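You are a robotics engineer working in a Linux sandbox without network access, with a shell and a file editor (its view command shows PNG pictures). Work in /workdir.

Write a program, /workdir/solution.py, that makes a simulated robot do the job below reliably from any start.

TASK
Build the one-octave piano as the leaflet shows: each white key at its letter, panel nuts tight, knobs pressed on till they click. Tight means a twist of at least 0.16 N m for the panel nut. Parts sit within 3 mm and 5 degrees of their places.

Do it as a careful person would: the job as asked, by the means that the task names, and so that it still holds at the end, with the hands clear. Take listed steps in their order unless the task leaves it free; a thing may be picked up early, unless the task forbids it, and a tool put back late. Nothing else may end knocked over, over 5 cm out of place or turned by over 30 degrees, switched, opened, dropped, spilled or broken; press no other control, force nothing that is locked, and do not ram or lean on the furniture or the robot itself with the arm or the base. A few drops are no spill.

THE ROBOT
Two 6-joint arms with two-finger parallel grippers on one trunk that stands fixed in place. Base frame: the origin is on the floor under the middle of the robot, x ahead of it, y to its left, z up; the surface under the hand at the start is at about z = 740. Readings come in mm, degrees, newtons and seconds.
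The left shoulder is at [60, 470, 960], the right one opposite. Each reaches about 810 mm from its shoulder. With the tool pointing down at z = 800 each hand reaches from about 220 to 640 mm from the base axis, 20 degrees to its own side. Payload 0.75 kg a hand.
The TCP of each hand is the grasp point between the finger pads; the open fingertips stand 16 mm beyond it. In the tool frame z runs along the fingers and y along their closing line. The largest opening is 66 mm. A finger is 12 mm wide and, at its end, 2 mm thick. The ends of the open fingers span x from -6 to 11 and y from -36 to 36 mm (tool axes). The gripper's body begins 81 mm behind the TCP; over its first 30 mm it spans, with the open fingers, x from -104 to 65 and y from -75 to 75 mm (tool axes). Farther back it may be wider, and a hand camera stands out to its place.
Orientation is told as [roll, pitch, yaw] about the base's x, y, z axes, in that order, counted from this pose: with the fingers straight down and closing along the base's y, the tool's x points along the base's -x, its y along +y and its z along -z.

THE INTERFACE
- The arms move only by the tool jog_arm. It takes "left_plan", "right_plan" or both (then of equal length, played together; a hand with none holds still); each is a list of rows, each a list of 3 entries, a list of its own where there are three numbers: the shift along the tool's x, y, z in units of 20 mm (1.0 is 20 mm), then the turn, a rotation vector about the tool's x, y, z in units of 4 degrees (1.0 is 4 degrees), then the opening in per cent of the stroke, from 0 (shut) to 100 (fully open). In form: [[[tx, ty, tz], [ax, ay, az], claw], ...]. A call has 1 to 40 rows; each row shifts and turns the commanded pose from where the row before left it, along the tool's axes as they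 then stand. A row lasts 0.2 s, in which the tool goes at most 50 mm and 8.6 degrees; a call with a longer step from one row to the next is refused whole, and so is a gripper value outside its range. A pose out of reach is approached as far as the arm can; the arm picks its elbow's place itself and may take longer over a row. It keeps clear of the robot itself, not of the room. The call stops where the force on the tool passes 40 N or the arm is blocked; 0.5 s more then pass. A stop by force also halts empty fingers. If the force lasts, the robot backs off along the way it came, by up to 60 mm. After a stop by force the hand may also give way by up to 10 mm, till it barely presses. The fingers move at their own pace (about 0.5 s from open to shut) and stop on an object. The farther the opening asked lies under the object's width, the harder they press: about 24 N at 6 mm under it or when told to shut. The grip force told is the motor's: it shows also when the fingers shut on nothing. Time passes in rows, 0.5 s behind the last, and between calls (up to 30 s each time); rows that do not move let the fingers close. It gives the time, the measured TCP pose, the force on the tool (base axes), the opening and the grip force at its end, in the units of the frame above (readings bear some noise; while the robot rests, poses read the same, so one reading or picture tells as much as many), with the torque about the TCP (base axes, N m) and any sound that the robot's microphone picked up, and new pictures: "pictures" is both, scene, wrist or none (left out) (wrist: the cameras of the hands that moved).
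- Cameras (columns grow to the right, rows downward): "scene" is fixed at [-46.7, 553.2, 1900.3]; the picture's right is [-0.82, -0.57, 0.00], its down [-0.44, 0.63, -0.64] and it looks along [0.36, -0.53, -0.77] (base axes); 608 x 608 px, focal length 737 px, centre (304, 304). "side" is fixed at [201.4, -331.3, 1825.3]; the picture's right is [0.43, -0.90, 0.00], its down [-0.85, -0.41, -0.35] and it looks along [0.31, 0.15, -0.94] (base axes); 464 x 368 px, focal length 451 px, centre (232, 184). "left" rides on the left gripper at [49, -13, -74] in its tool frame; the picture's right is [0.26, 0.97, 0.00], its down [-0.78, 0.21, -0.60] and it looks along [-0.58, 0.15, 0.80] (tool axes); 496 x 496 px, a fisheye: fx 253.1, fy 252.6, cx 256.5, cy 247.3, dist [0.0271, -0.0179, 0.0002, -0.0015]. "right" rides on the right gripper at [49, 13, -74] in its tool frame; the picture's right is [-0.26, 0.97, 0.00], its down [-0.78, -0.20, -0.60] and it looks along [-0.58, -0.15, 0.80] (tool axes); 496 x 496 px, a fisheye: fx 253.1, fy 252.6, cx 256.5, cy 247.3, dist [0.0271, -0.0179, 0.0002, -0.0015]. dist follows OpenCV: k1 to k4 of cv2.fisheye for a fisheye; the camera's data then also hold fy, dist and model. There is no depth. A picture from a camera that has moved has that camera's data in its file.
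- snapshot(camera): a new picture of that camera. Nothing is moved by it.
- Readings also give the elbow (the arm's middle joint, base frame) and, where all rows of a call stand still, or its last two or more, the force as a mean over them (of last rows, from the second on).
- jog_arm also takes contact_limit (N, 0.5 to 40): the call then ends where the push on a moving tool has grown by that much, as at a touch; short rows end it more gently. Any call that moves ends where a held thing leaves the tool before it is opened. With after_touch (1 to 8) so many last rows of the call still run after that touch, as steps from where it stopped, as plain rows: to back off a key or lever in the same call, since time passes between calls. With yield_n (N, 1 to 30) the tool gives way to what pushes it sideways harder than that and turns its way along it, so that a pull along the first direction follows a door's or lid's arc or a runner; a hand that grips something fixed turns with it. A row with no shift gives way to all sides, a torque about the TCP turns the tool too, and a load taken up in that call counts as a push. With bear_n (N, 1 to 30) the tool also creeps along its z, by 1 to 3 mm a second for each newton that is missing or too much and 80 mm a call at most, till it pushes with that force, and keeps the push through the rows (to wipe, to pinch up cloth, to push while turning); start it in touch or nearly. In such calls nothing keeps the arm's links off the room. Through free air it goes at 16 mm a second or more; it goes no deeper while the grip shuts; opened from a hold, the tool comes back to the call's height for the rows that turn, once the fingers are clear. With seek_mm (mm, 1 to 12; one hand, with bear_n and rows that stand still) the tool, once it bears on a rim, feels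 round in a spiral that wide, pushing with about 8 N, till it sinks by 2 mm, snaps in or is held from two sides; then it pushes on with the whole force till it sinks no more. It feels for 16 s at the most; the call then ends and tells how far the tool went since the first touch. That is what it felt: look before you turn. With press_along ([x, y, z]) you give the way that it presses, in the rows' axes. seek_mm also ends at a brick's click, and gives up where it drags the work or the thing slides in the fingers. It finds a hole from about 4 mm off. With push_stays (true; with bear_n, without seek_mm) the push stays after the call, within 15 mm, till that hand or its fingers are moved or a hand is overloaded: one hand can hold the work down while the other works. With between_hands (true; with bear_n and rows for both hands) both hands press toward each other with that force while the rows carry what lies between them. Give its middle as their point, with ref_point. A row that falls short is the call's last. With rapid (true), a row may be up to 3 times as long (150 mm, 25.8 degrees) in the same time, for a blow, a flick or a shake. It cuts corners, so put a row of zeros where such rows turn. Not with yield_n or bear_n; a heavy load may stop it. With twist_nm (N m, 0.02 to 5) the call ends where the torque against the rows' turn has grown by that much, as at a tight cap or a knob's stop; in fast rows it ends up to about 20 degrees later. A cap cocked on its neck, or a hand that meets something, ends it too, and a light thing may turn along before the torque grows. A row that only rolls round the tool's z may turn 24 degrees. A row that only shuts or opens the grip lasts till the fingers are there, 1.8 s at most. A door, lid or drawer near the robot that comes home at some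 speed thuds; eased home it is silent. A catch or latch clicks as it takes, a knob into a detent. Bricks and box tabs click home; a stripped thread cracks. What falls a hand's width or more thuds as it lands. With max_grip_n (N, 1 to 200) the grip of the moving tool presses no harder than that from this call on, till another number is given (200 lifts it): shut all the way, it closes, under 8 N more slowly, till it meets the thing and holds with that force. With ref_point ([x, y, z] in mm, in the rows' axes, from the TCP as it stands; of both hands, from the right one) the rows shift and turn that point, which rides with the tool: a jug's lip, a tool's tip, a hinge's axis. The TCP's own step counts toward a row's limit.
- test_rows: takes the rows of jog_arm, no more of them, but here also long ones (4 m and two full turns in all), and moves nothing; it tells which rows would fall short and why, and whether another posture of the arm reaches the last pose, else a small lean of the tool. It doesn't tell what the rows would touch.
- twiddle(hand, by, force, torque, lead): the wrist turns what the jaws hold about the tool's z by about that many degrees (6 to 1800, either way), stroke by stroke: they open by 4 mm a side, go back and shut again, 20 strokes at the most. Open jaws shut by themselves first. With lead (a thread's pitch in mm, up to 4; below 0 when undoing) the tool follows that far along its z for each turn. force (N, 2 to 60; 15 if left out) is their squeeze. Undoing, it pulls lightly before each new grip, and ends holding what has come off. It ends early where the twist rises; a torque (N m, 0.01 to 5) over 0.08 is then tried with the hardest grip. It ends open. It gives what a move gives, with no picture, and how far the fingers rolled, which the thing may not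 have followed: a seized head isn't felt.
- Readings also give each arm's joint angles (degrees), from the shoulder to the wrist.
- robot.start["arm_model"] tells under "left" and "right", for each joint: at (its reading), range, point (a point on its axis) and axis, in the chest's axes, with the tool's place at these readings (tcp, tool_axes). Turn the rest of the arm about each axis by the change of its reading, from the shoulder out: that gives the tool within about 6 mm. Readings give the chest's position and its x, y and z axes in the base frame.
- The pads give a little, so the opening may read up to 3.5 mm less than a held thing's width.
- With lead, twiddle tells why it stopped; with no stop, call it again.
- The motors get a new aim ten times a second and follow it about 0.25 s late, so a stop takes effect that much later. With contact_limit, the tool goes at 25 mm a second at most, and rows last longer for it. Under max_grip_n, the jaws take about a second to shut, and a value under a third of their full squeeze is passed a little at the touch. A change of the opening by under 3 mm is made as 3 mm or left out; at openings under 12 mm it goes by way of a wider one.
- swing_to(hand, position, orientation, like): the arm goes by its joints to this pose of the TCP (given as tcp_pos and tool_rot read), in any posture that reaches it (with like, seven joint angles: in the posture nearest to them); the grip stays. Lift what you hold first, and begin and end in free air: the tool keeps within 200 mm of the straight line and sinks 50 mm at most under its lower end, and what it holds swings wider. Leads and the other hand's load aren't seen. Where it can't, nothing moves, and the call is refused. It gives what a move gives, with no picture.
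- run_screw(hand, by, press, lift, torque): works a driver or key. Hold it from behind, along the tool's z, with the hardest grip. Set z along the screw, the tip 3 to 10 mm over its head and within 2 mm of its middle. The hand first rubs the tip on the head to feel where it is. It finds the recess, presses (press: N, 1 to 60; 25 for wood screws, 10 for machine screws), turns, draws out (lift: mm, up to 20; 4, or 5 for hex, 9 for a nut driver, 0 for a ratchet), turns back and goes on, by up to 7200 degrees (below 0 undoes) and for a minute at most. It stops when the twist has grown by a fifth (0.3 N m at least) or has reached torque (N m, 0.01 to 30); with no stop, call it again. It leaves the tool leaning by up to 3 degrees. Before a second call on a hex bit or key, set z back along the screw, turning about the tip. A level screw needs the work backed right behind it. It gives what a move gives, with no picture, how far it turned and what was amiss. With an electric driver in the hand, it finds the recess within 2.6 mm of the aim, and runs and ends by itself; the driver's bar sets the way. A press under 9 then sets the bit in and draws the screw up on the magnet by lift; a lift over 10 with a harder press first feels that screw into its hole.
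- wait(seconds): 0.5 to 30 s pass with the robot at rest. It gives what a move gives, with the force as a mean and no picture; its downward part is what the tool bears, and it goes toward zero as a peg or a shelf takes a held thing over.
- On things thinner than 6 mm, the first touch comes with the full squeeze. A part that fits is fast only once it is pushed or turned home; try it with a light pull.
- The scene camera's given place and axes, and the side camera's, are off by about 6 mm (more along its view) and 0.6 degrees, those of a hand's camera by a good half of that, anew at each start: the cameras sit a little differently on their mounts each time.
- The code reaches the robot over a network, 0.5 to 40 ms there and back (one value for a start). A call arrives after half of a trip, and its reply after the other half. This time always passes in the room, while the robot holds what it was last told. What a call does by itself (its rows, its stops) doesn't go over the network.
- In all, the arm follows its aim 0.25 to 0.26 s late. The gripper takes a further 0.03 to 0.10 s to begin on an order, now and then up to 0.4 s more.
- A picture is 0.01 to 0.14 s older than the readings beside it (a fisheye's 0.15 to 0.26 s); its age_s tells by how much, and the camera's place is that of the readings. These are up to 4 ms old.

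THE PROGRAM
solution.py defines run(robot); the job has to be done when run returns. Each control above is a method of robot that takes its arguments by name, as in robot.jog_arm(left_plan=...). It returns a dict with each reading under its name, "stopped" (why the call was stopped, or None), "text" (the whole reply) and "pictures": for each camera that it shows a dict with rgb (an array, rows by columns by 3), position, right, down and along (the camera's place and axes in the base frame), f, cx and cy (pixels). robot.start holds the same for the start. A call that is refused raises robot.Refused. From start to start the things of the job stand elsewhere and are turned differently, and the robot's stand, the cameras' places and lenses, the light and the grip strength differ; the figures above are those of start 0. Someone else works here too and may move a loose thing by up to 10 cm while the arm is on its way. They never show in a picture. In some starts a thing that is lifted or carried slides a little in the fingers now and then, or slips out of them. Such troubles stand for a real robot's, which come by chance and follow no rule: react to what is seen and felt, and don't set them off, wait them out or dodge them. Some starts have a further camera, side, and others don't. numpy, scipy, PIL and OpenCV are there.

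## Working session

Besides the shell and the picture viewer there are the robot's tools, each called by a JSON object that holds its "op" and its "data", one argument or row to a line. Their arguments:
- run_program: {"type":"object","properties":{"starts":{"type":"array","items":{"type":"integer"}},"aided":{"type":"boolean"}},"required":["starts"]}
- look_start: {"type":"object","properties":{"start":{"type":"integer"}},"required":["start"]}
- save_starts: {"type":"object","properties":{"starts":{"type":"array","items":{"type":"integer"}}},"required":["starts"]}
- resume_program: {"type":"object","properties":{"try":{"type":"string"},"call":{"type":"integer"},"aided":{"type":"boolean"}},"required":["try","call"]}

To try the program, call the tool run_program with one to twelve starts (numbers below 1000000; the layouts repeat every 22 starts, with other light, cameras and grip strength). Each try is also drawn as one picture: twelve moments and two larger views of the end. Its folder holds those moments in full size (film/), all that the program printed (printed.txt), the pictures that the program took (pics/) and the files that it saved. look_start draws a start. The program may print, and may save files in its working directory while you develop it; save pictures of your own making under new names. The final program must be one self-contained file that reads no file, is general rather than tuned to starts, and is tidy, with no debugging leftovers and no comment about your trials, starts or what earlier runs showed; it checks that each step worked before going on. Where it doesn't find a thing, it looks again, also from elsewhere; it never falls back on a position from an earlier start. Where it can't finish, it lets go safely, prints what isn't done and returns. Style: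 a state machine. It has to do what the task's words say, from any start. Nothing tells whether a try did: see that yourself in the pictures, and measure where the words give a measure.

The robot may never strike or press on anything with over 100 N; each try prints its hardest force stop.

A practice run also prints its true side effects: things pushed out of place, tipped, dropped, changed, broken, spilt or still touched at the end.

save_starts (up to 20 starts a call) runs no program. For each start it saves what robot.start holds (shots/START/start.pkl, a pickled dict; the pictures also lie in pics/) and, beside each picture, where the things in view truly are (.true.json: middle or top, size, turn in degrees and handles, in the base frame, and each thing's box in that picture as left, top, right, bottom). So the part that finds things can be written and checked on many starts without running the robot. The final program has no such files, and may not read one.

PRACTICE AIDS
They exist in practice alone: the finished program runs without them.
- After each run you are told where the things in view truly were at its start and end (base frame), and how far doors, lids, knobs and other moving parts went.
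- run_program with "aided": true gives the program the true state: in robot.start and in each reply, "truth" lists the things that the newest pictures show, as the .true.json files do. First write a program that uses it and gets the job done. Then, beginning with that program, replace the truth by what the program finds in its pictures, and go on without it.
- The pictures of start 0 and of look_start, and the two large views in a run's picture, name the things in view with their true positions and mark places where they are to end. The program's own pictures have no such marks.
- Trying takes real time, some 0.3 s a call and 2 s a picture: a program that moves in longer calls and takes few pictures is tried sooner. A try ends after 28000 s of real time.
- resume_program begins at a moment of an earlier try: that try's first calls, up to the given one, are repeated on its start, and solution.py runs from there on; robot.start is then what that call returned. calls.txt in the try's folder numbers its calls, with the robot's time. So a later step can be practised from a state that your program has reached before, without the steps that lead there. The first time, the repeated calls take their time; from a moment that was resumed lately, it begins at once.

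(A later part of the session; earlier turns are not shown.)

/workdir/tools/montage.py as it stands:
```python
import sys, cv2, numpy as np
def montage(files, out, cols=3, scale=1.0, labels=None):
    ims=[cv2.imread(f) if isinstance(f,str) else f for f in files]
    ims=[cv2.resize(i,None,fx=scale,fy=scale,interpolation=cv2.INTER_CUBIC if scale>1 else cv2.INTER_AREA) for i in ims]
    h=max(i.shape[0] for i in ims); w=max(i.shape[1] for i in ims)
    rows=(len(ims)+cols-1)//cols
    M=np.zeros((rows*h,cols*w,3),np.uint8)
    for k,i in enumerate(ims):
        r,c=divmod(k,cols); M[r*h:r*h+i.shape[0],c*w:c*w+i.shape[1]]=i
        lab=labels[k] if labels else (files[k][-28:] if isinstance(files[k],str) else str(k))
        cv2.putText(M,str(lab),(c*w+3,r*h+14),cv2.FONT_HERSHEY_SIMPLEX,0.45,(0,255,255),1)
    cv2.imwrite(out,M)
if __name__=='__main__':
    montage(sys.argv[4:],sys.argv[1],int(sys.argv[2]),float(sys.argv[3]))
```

View /workdir/tmp/m1.png

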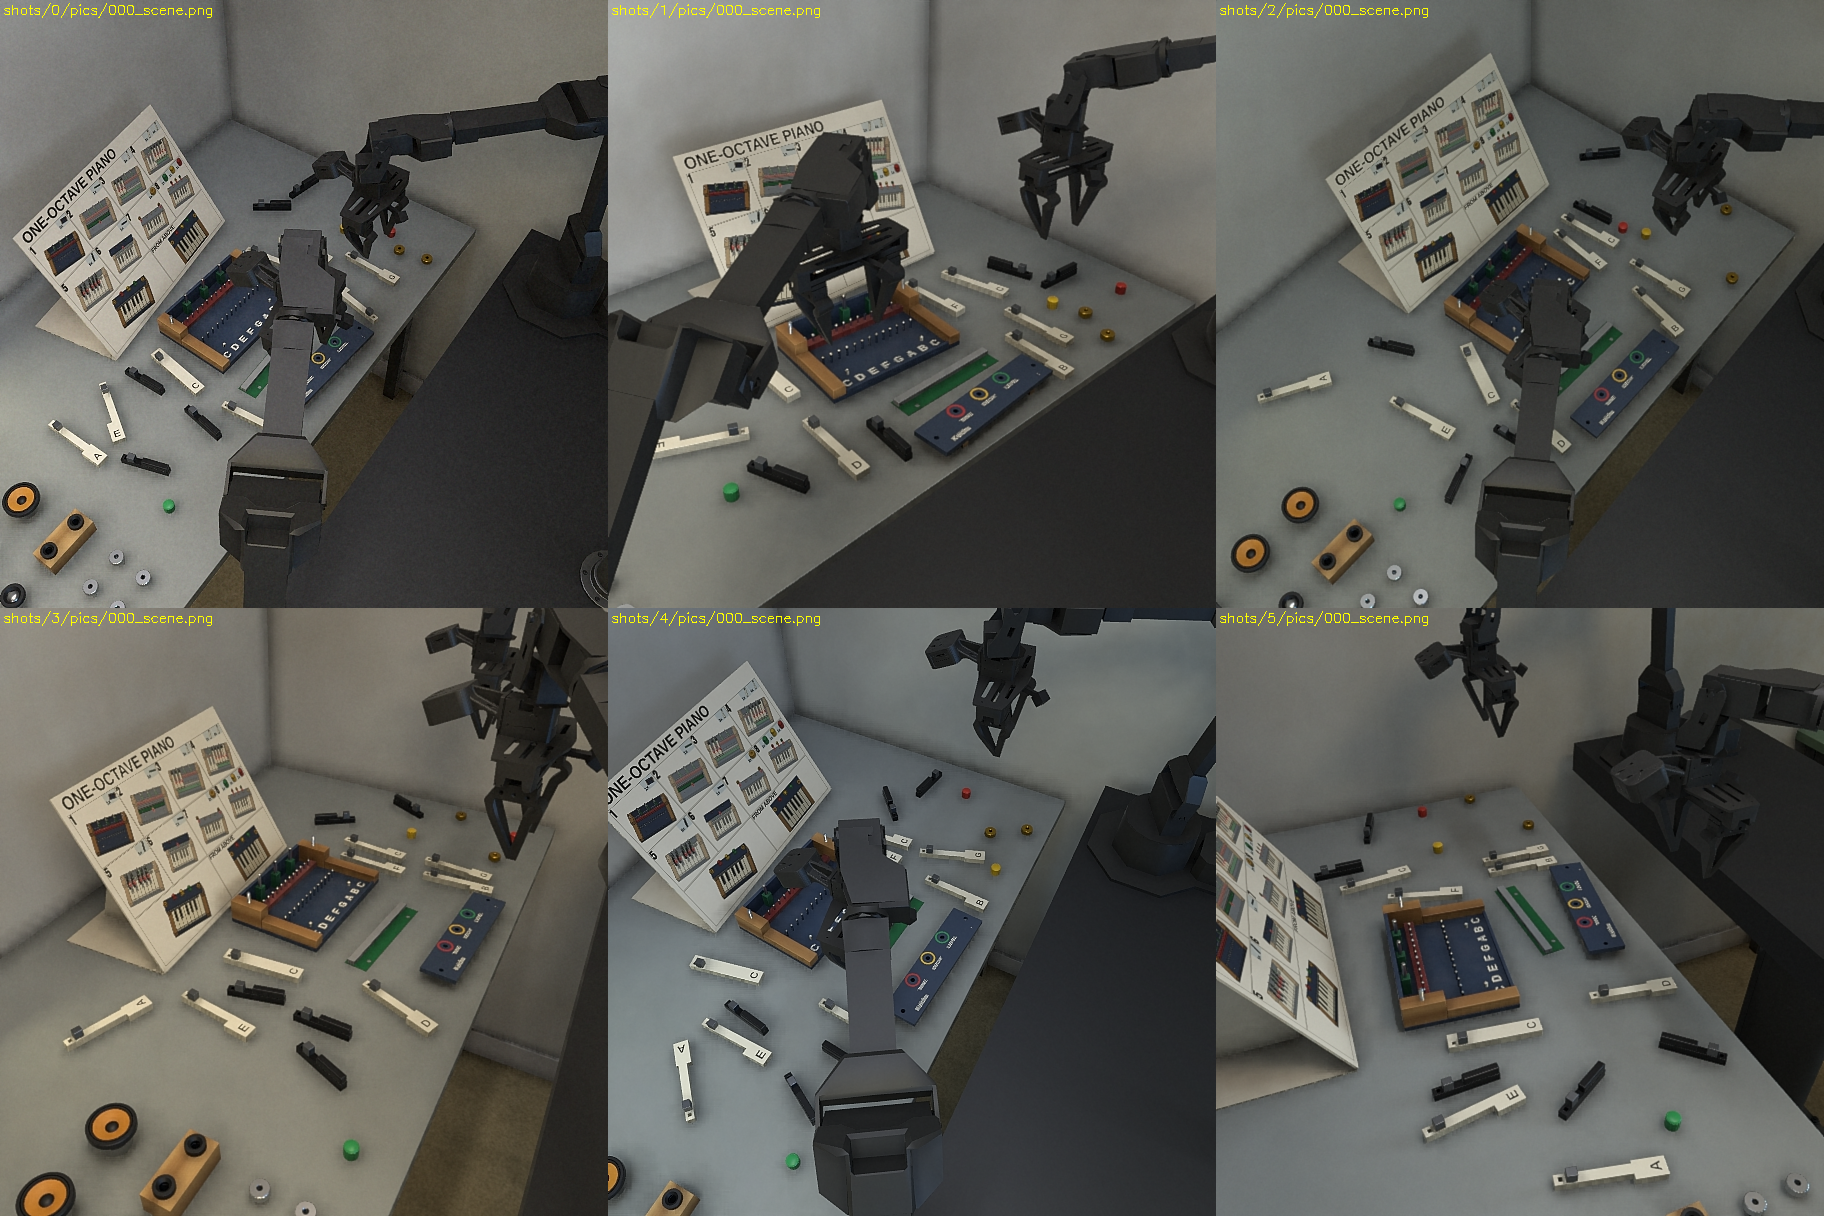

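View /workdir/tmp/a.png

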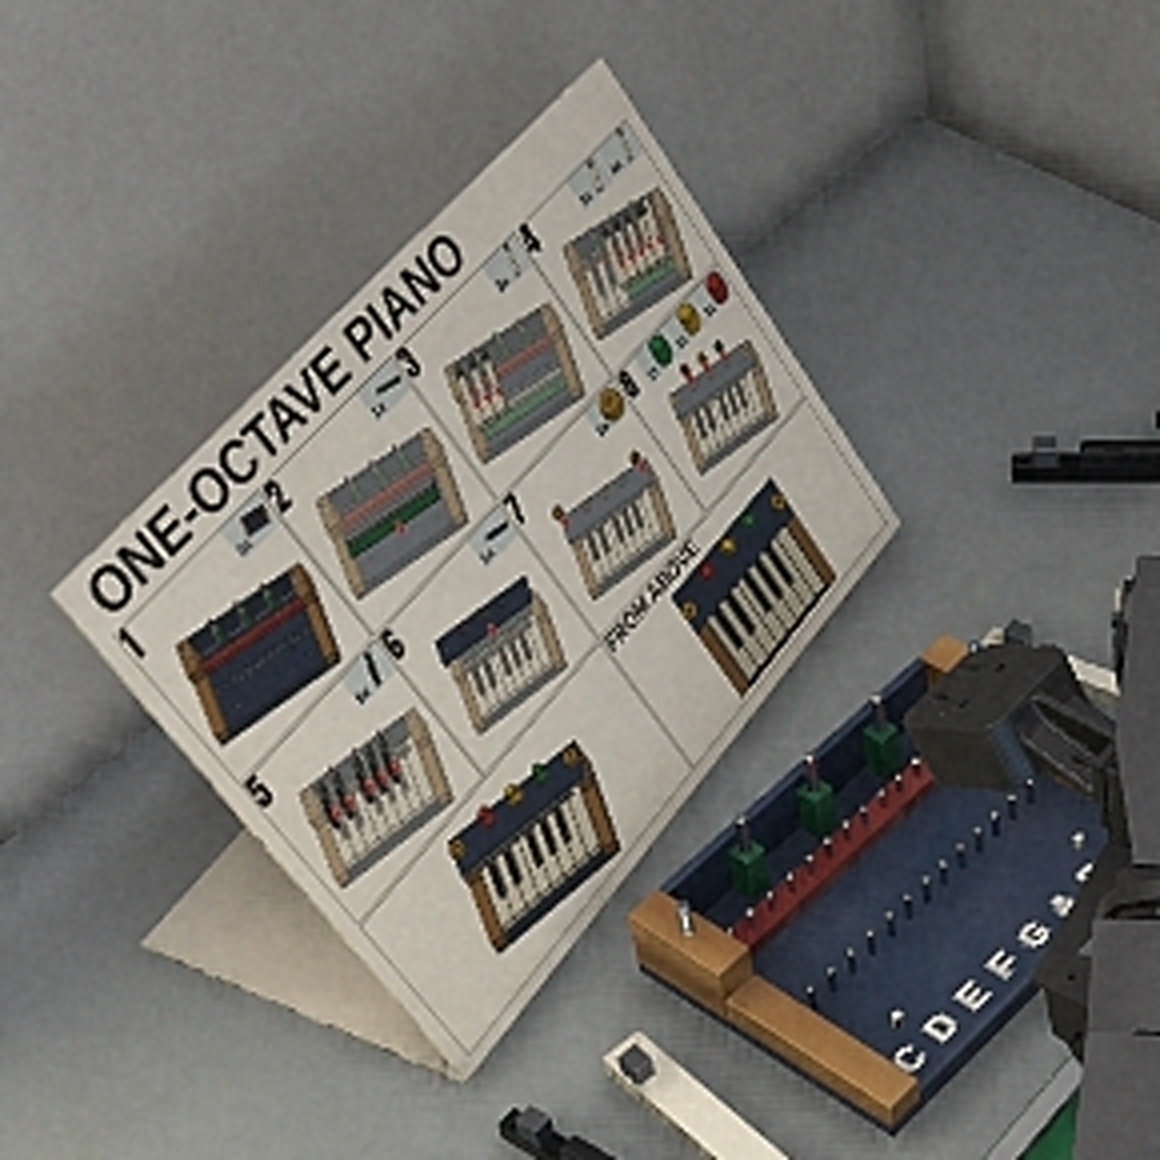

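```bash
cd /workdir; mkdir -p src; cat > src/base.py <<'EOF'
import numpy as np, cv2, pickle, time, os, math
from scipy.spatial.transform import Rotation as Rot
R0 = np.diag([-1.0, 1.0, -1.0])
def rpy_to_R(rpy):
    return Rot.from_euler('xyz', rpy, degrees=True).as_matrix() @ R0
def R_to_rpy(R):
    return Rot.from_matrix(R @ R0.T).as_euler('xyz', degrees=True)
def rv(v):
    return Rot.from_rotvec(np.asarray(v, float), degrees=True).as_matrix()
def to_rv(R):
    return Rot.from_matrix(R).as_rotvec(degrees=True)
def pose(r, hand):
    return np.array(r[hand + '_tcp_pos'], float), rpy_to_R(r[hand + '_tool_rot'])
def rows_between(p0, Ra, p1, Rb, claw, step=30.0, turn=6.0):
    w = to_rv(Ra.T @ Rb)
    n = max(1, int(np.ceil(max(np.linalg.norm(p1 - p0) / step, np.linalg.norm(w) / turn))))
    rows = []
    for i in range(n):
        R = Ra @ rv(w * i / n)
        rows.append([list(R.T @ (p1 - p0) / n / 20.0), list(w / n / 4.0), claw])
    return rows
class Dev:
    def __init__(s, robot):
        s.robot = robot; s.r = robot.start; s.log = []
        s.cmd = {h: pose(robot.start, h) for h in ('left', 'right')}
        s.claw = {'left': 100, 'right': 100}
        s.keep(robot.start, 'start')
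    def keep(s, r, tag):
        s.r = r
        s.log.append((tag, dict(r), {h: (c[0].copy(), c[1].copy()) for h, c in s.cmd.items()}))
        return r
    def save(s):
        pickle.dump(s.log, open('log.pkl', 'wb'))
    def go(s, hand, p, R, claw=None, step=30.0, turn=6.0, tag='', **kw):
        if claw is not None: s.claw[hand] = claw
        p = np.array(p, float)
        rows = rows_between(*s.cmd[hand], p, R, s.claw[hand], step, turn)
        while rows:
            r = s.robot.jog_arm(**{hand + '_plan': rows[:40]}, **kw); rows = rows[40:]
        s.cmd[hand] = (p, R)
        s.keep(r, tag)
        pm, Rm = pose(r, hand)
        print(tag, hand, 'cmd', np.round(p, 1), 'err', np.round(pm - p, 1), np.round(to_rv(Rm @ R.T), 1), 'F', r[hand + '_contact_force'], 'gap', r[hand + '_finger_gap'], 'q', r[hand + '_joint angles'], r['stopped'])
        return r
    def snap(s, cam, tag=''):
        return s.keep(s.robot.snapshot(camera=cam), tag)
EOF
cat > src/e1.py <<'EOF'
def lean(hand, p, ang, yaw=0.0):
    sh = np.array([60, 470 if hand == 'left' else -470])
    d = np.array(p[:2]) - sh; d = d / np.linalg.norm(d)
    return rv(np.array([d[1], -d[0], 0]) * ang) @ rv([0, 0, yaw]) @ R0
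def run(robot):
    print(os.getcwd(), os.listdir('.'), [m for m in dir(robot) if not m.startswith('_')])
    D = Dev(robot)
    print(robot.start.get('truth'))
    try:
        r = D.go('left', [300, 350, 1000], R0, tag='park'); print(r['text']); print(r.keys())
        for i in range(2):
            D.go('left', [300, 350, 1000], R0, tag='still')
        D.snap('scene'); D.snap('side')
        for p, a, yaw in [([560, -140, 900], 10, 0), ([590, -130, 850], 20, 0), ([620, -130, 850], 25, 0), ([540, -150, 820], 5, 0), ([440,-120,800],0,0), ([350,-130,820],0,0), ([400,-340,800],0,0), ([420,-395,785],0,60), ([570,-330,800],0,0), ([640,-450,800],0,0), ([400,-540,800],0,0)]:
            r = D.go('right', p, lean('right', p, a, yaw), tag='look')
            r = D.snap('right')
        print(r['text']); print(r.get('truth'))
        D.go('right', [500, -140, 950], R0)
        for p, pit in [([640, -130, 950], -25), ([660, -50, 930], -45), ([700, -200, 950], -30), ([690, -140, 900], -35)]:
            D.go('right', p, rv([0, pit, 0]) @ rv([0,0,15]) @ R0, tag='leaf')
            D.snap('right')
    finally:
        D.save()
EOF
cat src/base.py src/e1.py > solution.py
```

```text
(no output)
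```

{"op": "run_program", "data": {
  "starts": [0],
  "aided": true
}}

```text
start 0: the program ran to its end; ended at 32 s after 36 calls; force stops 0; side effects: none; picture: runs/003_start0/film.png
truly, at the start (base frame, mm): piano case middle [590.0, -127.0, 773.0], turned -92.0 degrees; contact board middle [455.0, -93.0, 745.0], turned -88.0 degrees; white piano key middle [570.0, -360.0, 752.0], turned -91.0 degrees; white piano key middle [406.0, 41.0, 752.0], turned -84.0 degrees; white piano key middle [626.0, 177.0, 752.0], turned -120.0 degrees; white piano key middle [608.0, -298.0, 752.0], turned -82.0 degrees; white piano key middle [425.0, -395.0, 752.0], turned -93.0 degrees; white piano key middle [630.0, 254.0, 752.0], turned -90.0 degrees; white piano key middle [405.0, -296.0, 752.0], turned 77.0 degrees; wide piano key middle [585.0, 40.0, 752.0], turned -98.0 degrees; black piano key middle [621.0, 91.0, 752.0], turned -88.0 degrees; black piano key middle [476.0, 97.0, 752.0], turned -98.0 degrees; black piano key middle [707.0, -425.0, 752.0], turned -55.0 degrees; black piano key middle [503.0, 217.0, 752.0], turned -72.0 degrees; black piano key middle [686.0, -522.0, 752.0], turned -10.0 degrees; top panel middle [366.0, -126.0, 758.0], turned -95.0 degrees
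truly, at the end (base frame, mm): piano case middle [590.0, -127.0, 773.0], turned -92.0 degrees; contact board middle [455.0, -93.0, 745.0], turned -88.0 degrees; white piano key middle [570.0, -360.0, 752.0], turned -91.0 degrees; white piano key middle [406.0, 41.0, 752.0], turned -84.0 degrees; white piano key middle [626.0, 177.0, 752.0], turned -120.0 degrees; white piano key middle [608.0, -298.0, 752.0], turned -82.0 degrees; white piano key middle [425.0, -395.0, 752.0], turned -93.0 degrees; white piano key middle [630.0, 254.0, 752.0], turned -90.0 degrees; white piano key middle [405.0, -296.0, 752.0], turned 77.0 degrees; wide piano key middle [585.0, 40.0, 752.0], turned -98.0 degrees; black piano key middle [621.0, 91.0, 752.0], turned -88.0 degrees; black piano key middle [476.0, 97.0, 752.0], turned -98.0 degrees; black piano key middle [707.0, -425.0, 752.0], turned -55.0 degrees; black piano key middle [503.0, 217.0, 752.0], turned -72.0 degrees; black piano key middle [686.0, -522.0, 752.0], turned -10.0 degrees; top panel middle [366.0, -126.0, 758.0], turned -95.0 degrees
': 'white piano key', 'centre': [626.0, 177.0, 752.0], 'size': [23.0, 128.0, 25.0], 'yaw': -120.0, 'tilt': 0, 'foot_top_z': [740.0, 765.0]}, {'name': 'white piano key', 'centre': [608.0, -298.0, 752.0], 'size': [23.0, 128.0, 25.0], 'yaw': -82.0, 'tilt': 0, 'foot_top_z': [740.0, 765.0]}, {'name': 'white piano key', 'centre': [425.0, -395.0, 752.0], 'size': [23.0, 128.0, 25.0], 'yaw': -93.0, 'tilt': 0, 'foot_top_z': [740.0, 765.0]}, {'name': 'white piano key', 'centre': [630.0, 254.0, 752.0], 'size': [23.0, 128.0, 25.0], 'yaw': -90.0, 'tilt': 0, 'foot_top_z': [740.0, 765.0]}, {'name': 'white piano key', 'centre': [405.0, -296.0, 752.0], 'size': [23.0, 128.0, 25.0], 'yaw': 77.0, 'tilt':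 0, 'foot_top_z': [740.0, 765.0]}, {'name': 'wide piano key', 'centre': [585.0, 40.0, 752.0], 'size': [23.0, 128.0, 25.0], 'yaw': -98.0, 'tilt': 0, 'foot_top_z': [740.0, 765.0]}, {'name': 'black piano key', 'centre': [621.0, 91.0, 752.0], 'size': [12.0, 88.0, 25.0], 'yaw': -88.0, 'tilt': 0, 'foot_top_z': [740.0, 765.0]}, {'name': 'black piano key', 'centre': [476.0, 97.0, 752.0], 'size': [12.0, 88.0, 25.0], 'yaw': -98.0, 'tilt': 0, 'foot_top_z': [740.0, 765.0]}, {'name': 'black piano key', 'centre': [707.0, -425.0, 752.0], 'size': [12.0, 88.0, 25.0], 'yaw': -55.0, 'tilt': 0, 'foot_top_z': [740.0, 765.0]}, {'name': 'black piano key', 'centre': [503.0, 217.0, 752.0], 'size': [12.0, 88.0, 25.0], 'yaw': -72.0, 'tilt': 0, 'foot_top_z': [740.0, 765.0]}, {'name': 'black piano key', 'centre': [686.0, -522.0, 752.0], 'size': [12.0, 88.0, 25.0], 'yaw': -10.0, 'tilt': 0, 'foot_top_z': [740.0, 765.0]}, {'name': 'top panel', 'centre': [366.0, -126.0, 758.0], 'size': [236.0, 58.0, 8.0], 'yaw': -95.0, 'tilt': 0, 'foot_top_z': [754.0, 762.0]}]
 right cmd [ 500. -140.  950.] err [-3.3  1.6  2.1] [-0.   0.1  0.2] F [-7.4, -5.2, -2.8] gap 66.0 q [37.2, 43.2, 0.0, 44.1, 0.1, 92.7, 36.9] None
leaf right cmd [ 640. -130.  950.] err [-71.   -4.1  -1.2] [ 1.2 12.5 -7.2] F [-1.7, -1.4, 0.5] gap 66.0 q [36.1, 59.7, 0.0, 14.0, -8.2, 96.9, 26.7] None
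leaf right cmd [660. -50. 930.] err [-81.2 -53.7  18.4] [ 3.  24.  -6.2] F [-0.7, -0.8, 0.7] gap 66.0 q [39.5, 62.3, 0.0, 10.7, -13.8, 91.1, 29.2] None
leaf right cmd [ 700. -200.  950.] err [-94.7 -63.3 -27. ] [ 2.  25.5 -7.3] F [-1.0, -1.3, -2.8] gap 66.0 q [21.4, 50.6, 0.0, 35.9, -1.8, 89.5, 13.9] None
leaf right cmd [ 690. -140.  900.] err [-109.4  -56.4  -15.5] [ 1.8 25.5 -6.3] F [9.4, 4.9, -0.1] gap 66.0 q [29.5, 48.0, 0.0, 48.6, -5.4, 75.6, 22.0] None
```

```bash
cd /workdir; ls runs/003_start0 runs/003_start0/pics; cut -c1-600 runs/003_start0/printed.txt; cat runs/003_start0/calls.txt | cut -c1-200 | head -20
```

```text
runs/003_start0:
calls.txt
film
film.png
log.pkl
pics
printed.txt
solution.py

runs/003_start0/pics:
000_left.json
000_left.png
000_right.json
000_right.png
000_scene.json
000_scene.png
000_side.json
000_side.png
004_scene.json
004_scene.png
005_side.json
005_side.png
007_right.json
007_right.png
009_right.json
009_right.png
011_right.json
011_right.png
014_right.json
014_right.png
016_right.json
016_right.png
018_right.json
018_right.png
020_right.json
020_right.png
023_right.json
023_right.png
025_right.json
025_right.png
027_right.json
027_right.png
030_right.json
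030_right.png
033_right.json
033_right.png
036_right.json
036_right.png
038_right.json
038_right.png
040_right.json
040_right.png
/workdir/runs/003_start0 ['.link', 'solution.py', 'printed.txt', 'pics'] ['Refused', 'start']
[{'name': 'piano case', 'centre': [590.0, -127.0, 773.0], 'size': [236.0, 164.0, 66.0], 'yaw': -92.0, 'tilt': 0, 'foot_top_z': [740.0, 806.0]}, {'name': 'contact board', 'centre': [455.0, -93.0, 745.0], 'size': [188.0, 39.0, 10.0], 'yaw': -88.0, 'tilt': 0, 'foot_top_z': [740.0, 750.0]}, {'name': 'white piano key', 'centre': [570.0, -360.0, 752.0], 'size': [23.0, 128.0, 25.0], 'yaw': -91.0, 'tilt': 0, 'foot_top_z': [740.0, 765.0]}, {'name': 'white piano key', 'centre': [406.0, 41.0, 752.0], 'size': [23.0, 128.0, 25.0], 'yaw': -84.0, 'tilt': 0, 'foot_top_z': [740.0, 765.0]}, {'name': 'white pian
park left cmd [ 300.  350. 1000.] err [ 0.5 -1.7 -1.1] [-0.1  0.3  0.2] F [3.5, -2.1, 0.8] gap 66.0 q [26.7, -15.3, 0.0, 118.1, 0.2, 77.5, 26.7] None
clock: 2.8
left_tcp_pos: [300.5, 348.3, 998.9]
left_tool_rot: [-0.1, 0.3, 0.2]
left_contact_force: [3.5, -2.1, 0.8]
left_ft_torque: [0.1, 0.07, 0.0]
left_finger_gap: 66.0
left_grip_force: 0.1
left_joint angles: [26.7, -15.3, 0.0, 118.1, 0.2, 77.5, 26.7]
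left_elbow: [39.9, 480.0, 1265.0]
right_tcp_pos: [346.1, -232.8, 1011.0]
right_tool_rot: [-0.5, 0.6, 0.2]
right_contact_force: [0.3, 0.2, 0.0]
right_ft_torque: [0.05, 0.02, 0.0]
right_finger_gap: 66.0
right_grip_force: 0.2
right_joint angles: [39.6, 3.5, 0.0, 95.1, 0.0, 82.2, 39.4]
right_elbow: [120.0, -420.0, 1255.9]
left joints allow a turn about the tool's z of: [200.0, -150.0]
chest position: [0.1, -0.1, 959.6]
chest axes: [[1.0, 0.0, 0.0], [0.0, 1.0, 0.0], [0.0, 0.0, 1.0]]
dict_keys(['stopped', 'text', 'clock', 'left_tcp_pos', 'left_tool_rot', 'left_contact_force', 'left_ft_torque', 'left_finger_gap', 'left_grip_force', 'left_joint angles', 'left_elbow', 'right_tcp_pos', 'right_tool_rot', 'right_contact_force', 'right_ft_torque', 'right_finger_gap', 'right_grip_force', 'right_joint angles', 'right_elbow', "left joints allow a turn about the tool's z of", 'chest position', 'chest axes', 'truth', 'pictures'])
still left cmd [ 300.  350. 1000.] err [ 0.6 -1.2 -1.1] [-0.1  0.3  0.1] F [4.4, -0.7, 0.3] gap 66.0 q [26.6, -15.4, 0.0, 118.2, 0.3, 77.5, 26.5] None
still left cmd [ 300.  350. 1000.] err [ 0.5 -1.2 -1.1] [-0.1  0.3  0.1] F [4.0, -1.6, 1.1] gap 66.0 q [26.6, -15.4, 0.0, 118.2, 0.3, 77.5, 26.5] None
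look right cmd [ 560. -140.  900.] err [-0.5 -0.2 -1. ] [-0.4  0.3 -0.2] F [-7.2, -4.4, -0.5] gap 66.0 q [33.5, 49.3, 0.0, 43.5, -0.1, 77.8, 33.6] None
look right cmd [ 590. -130.  850.] err [-0.8  1.5  4.1] [ 0.2  0.1 -0.2] F [1.0, 0.1, 1.6] gap 66.0 q [32.8, 50.2, 0.0, 52.2, 0.2, 57.7, 32.9] None
look right cmd [ 620. -130.  850.] err [-5.5 -0.7 -2.2] [-0.2  0.9 -0.1] F [-8.0, -4.2, -0.1] gap 66.0 q [31.4, 52.9, 0.0, 49.3, 0.2, 53.8, 31.4] None
look right cmd [ 540. -150.  820.] err [ -3.1  -0.7 -13.2] [-0.7  1.1 -0. ] F [4.6, 3.0, -1.8] gap 66.0 q [33.8, 52.6, 0.0, 54.6, 0.1, 69.1, 33.7] None
look right cmd [ 440. -120.  800.] err [ -2.    2.  -11.8] [-0.8  0.7  0.2] F [5.8, 3.6, -2.3] gap 66.0 q [43.0, 45.4, 0.0, 72.5, -0.1, 63.2, 42.8] None
look right cmd [ 350. -130.  820.] err [ 0.4  1.2 -6.9] [-0.7  0.4  0.3] F [3.9, 4.7, -2.0] gap 66.0 q [49.7, 31.1, 0.0, 94.2, -0.2, 55.5, 49.4] None
look right cmd [ 400. -340.  800.] err [ 0.6  3.3 -5. ] [ 0.1  0.6 -0. ] F [4.8, 0.6, -2.2] gap 66.0 q [21.2, 21.6, 0.0, 116.2, 0.4, 42.8, 20.9] None
look right cmd [ 420. -395.  785.] err [-2.5  3.8 -0.1] [ 0.4  0.2 -0.3] F [-3.1, -1.4, 2.0] gap 66.0 q [12.2, 23.0, 0.0, 116.5, 0.6, 40.7, -47.9] None
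look right cmd [ 570. -330.  800.] err [-2.   2.4 -0.9] [0.4 0.1 0.3] F [-5.9, -1.8, -0.5] gap 66.0 q [15.5, 45.6, 0.0, 69.6, 0.5, 64.7, 14.9] None
look right cmd [ 640. -450.  800.] err [ 0.2  2.5 -1.6] [ 0.5  0.1 -0.1] F [-9.7, -1.2, -0.1] gap 66.0 q [2.0, 59.1, 0.0, 43.3, 0.5, 77.7, 2.0] None
look right cmd [ 400. -540.  800.] err [ 1.2  4.6 -5.5] [ 0.8  0.6 -0.1] F [4.5, -1.0, -2.2] gap 66.0 q [-11.3, 19.5, 0.0, 120.3, 1.0, 41.0, -12.0] None
taken
[{'name': 'piano case', 'centre': [590.0, -127.0, 773.0], 'size': [236.0, 164.0, 66.0], 'yaw': -92.0, 'tilt': 0, 'foot_top_z': [740.0, 806.0]}, {'name': 'contact board', 'centre': [455.0, -93.0, 745.0], 'size': [188.0, 39.0, 10.0], 'yaw': -88.0, 'tilt': 0, 'foot_top_z': [740.0, 750.0]}, {'name': 'white piano key', 'centre': [570.0, -360.0, 752.0], 'size': [23.0, 128.0, 25.0], 'yaw': -91.0, 'tilt': 0, 'foot_top_z': [740.0, 765.0]}, {'name': 'white piano key', 'centre': [406.0, 41.0, 752.0], 'size': [23.0, 128.0, 25.0], 'yaw': -84.0, 'tilt': 0, 'foot_top_z': [740.0, 765.0]}, {'name': 'white pian
 right cmd [ 500. -140.  950.] err [-3.3  1.6  2.1] [-0.   0.1  0.2] F [-7.4, -5.2, -2.8] gap 66.0 q [37.2, 43.2, 0.0, 44.1, 0.1, 92.7, 36.9] None
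leaf right cmd [ 640. -130.  950.] err [-71.   -4.1  -1.2] [ 1.2 12.5 -7.2] F [-1.7, -1.4, 0.5] gap 66.0 q [36.1, 59.7, 0.0, 14.0, -8.2, 96.9, 26.7] None
leaf right cmd [660. -50. 930.] err [-81.2 -53.7  18.4] [ 3.  24.  -6.2] F [-0.7, -0.8, 0.7] gap 66.0 q [39.5, 62.3, 0.0, 10.7, -13.8, 91.1, 29.2] None
leaf right cmd [ 700. -200.  950.] err [-94.7 -63.3 -27. ] [ 2.  25.5 -7.3] F [-1.0, -1.3, -2.8] gap 66.0 q [21.4, 50.6, 0.0, 35.9, -1.8, 89.5, 13.9] None
leaf right cmd [ 690. -140.  900.] err [-109.4  -56.4  -15.5] [ 1.8 25.5 -6.3] F [9.4, 4.9, -0.1] gap 66.0 q [29.5, 48.0, 0.0, 48.6, -5.4, 75.6, 22.0] None
1 2.8 s jog_arm
2 3.5 s jog_arm
3 4.2 s jog_arm
4 4.2 s snapshot
5 4.2 s snapshot
6 6.5 s jog_arm
7 6.5 s snapshot
8 7.4 s jog_arm
9 7.5 s snapshot
10 8.2 s jog_arm
11 8.2 s snapshot
12 9.7 s jog_arm
13 9.7 s snapshot
14 11.0 s jog_arm
15 11.0 s snapshot
16 12.3 s jog_arm
17 12.3 s snapshot
18 14.4 s jog_arm
19 14.4 s snapshot
20 17.0 s jog_arm
```

```bash
cd /workdir; python3 tools/montage.py tmp/m1.png 2 1.9 runs/003_start0/pics/{007,009,011,014}_right.png;  python3 tools/montage.py tmp/m2.png 2 1.9 runs/003_start0/pics/{016,018,020,023}_right.png
```

```text
(no output)
```

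View /workdir/tmp/m1.png

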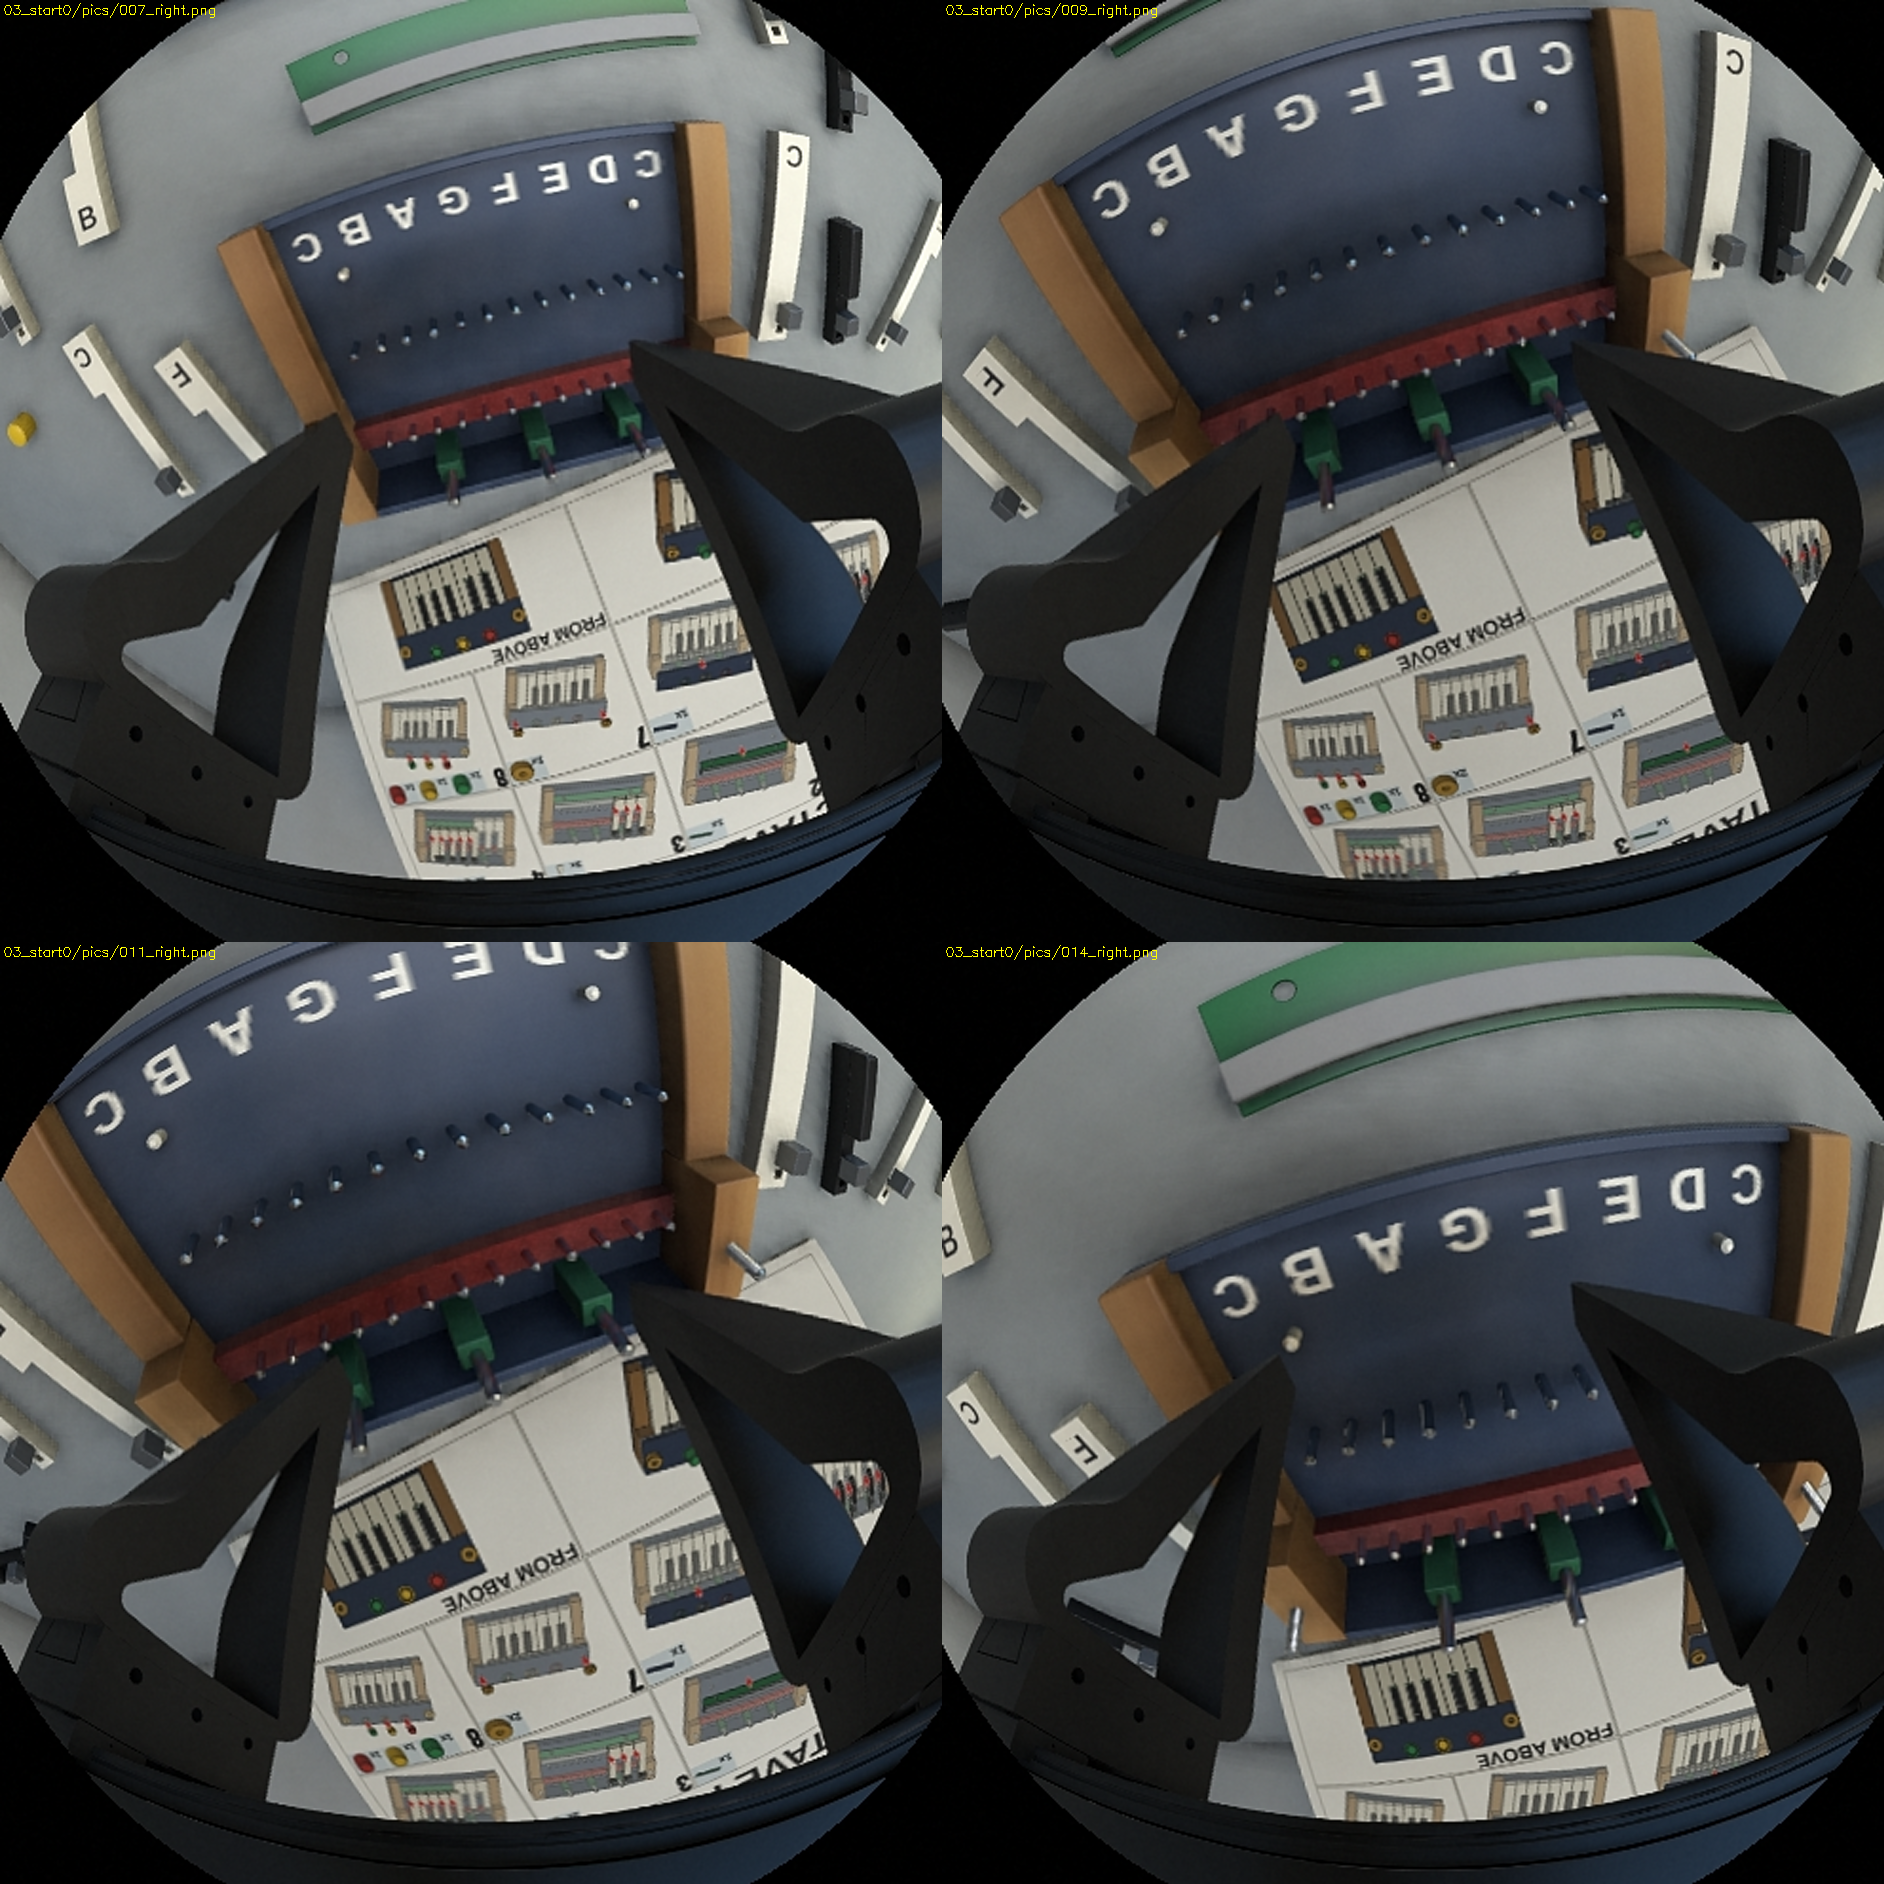

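View /workdir/tmp/m2.png

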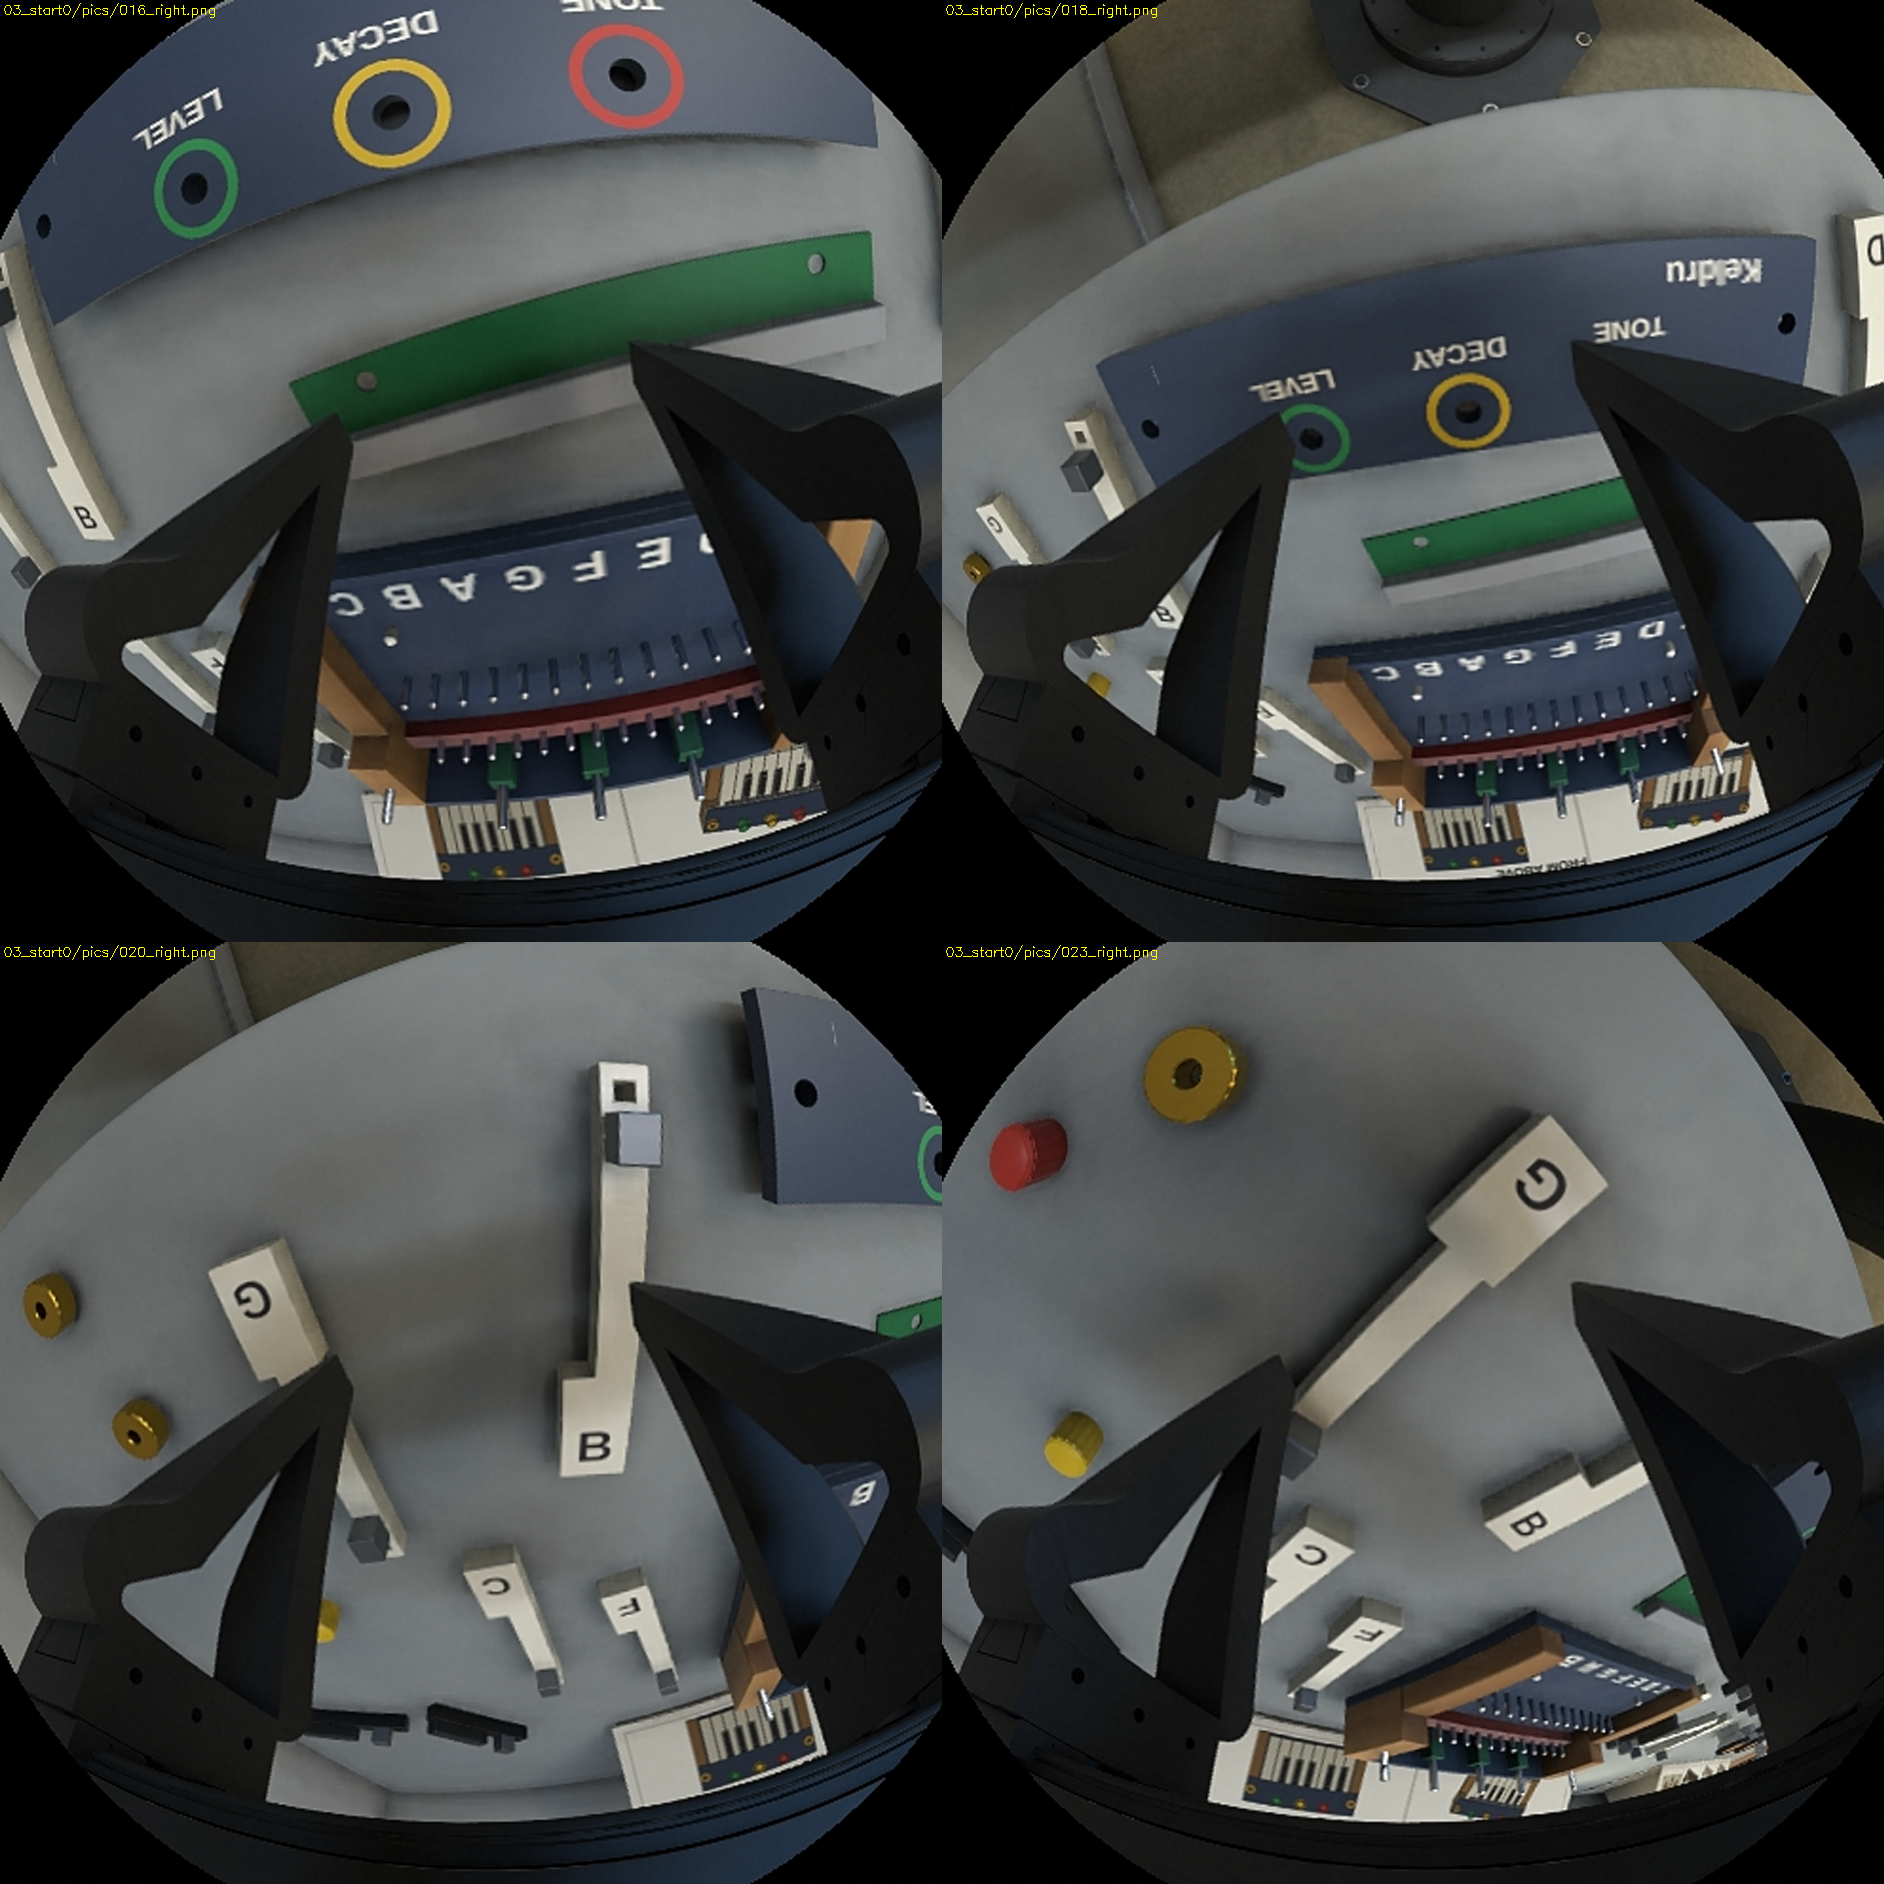

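```bash
cd /workdir; python3 tools/montage.py tmp/m1.png 2 1.9 runs/003_start0/pics/{025,027,030,036}_right.png; cat > tools/crop.py <<'EOF'
import sys,cv2,numpy as np
f=sys.argv[1]; x0,y0,x1,y1=map(int,sys.argv[2:6]); s=float(sys.argv[6]); out=sys.argv[7]
g=float(sys.argv[8]) if len(sys.argv)>8 else 1
i=cv2.imread(f)[y0:y1,x0:x1]
i=cv2.resize(i,None,fx=s,fy=s,interpolation=cv2.INTER_CUBIC)
i=((i/255.)**g*255).astype(np.uint8)
cv2.imwrite(out,i)
EOF
python3 - <<'EOF'
import cv2
a=cv2.imread('/workdir/runs/003_start0/pics/040_right.png')[::-1,::-1]
b=cv2.imread('/workdir/runs/003_start0/pics/004_scene.png')
c=cv2.imread('/workdir/runs/003_start0/pics/005_side.png')
import sys; sys.path.insert(0,'/workdir/tools')
from montage import montage
montage([b,c],'/workdir/tmp/m2.png',2,1.5)
EOF
```

```text
(no output)
```

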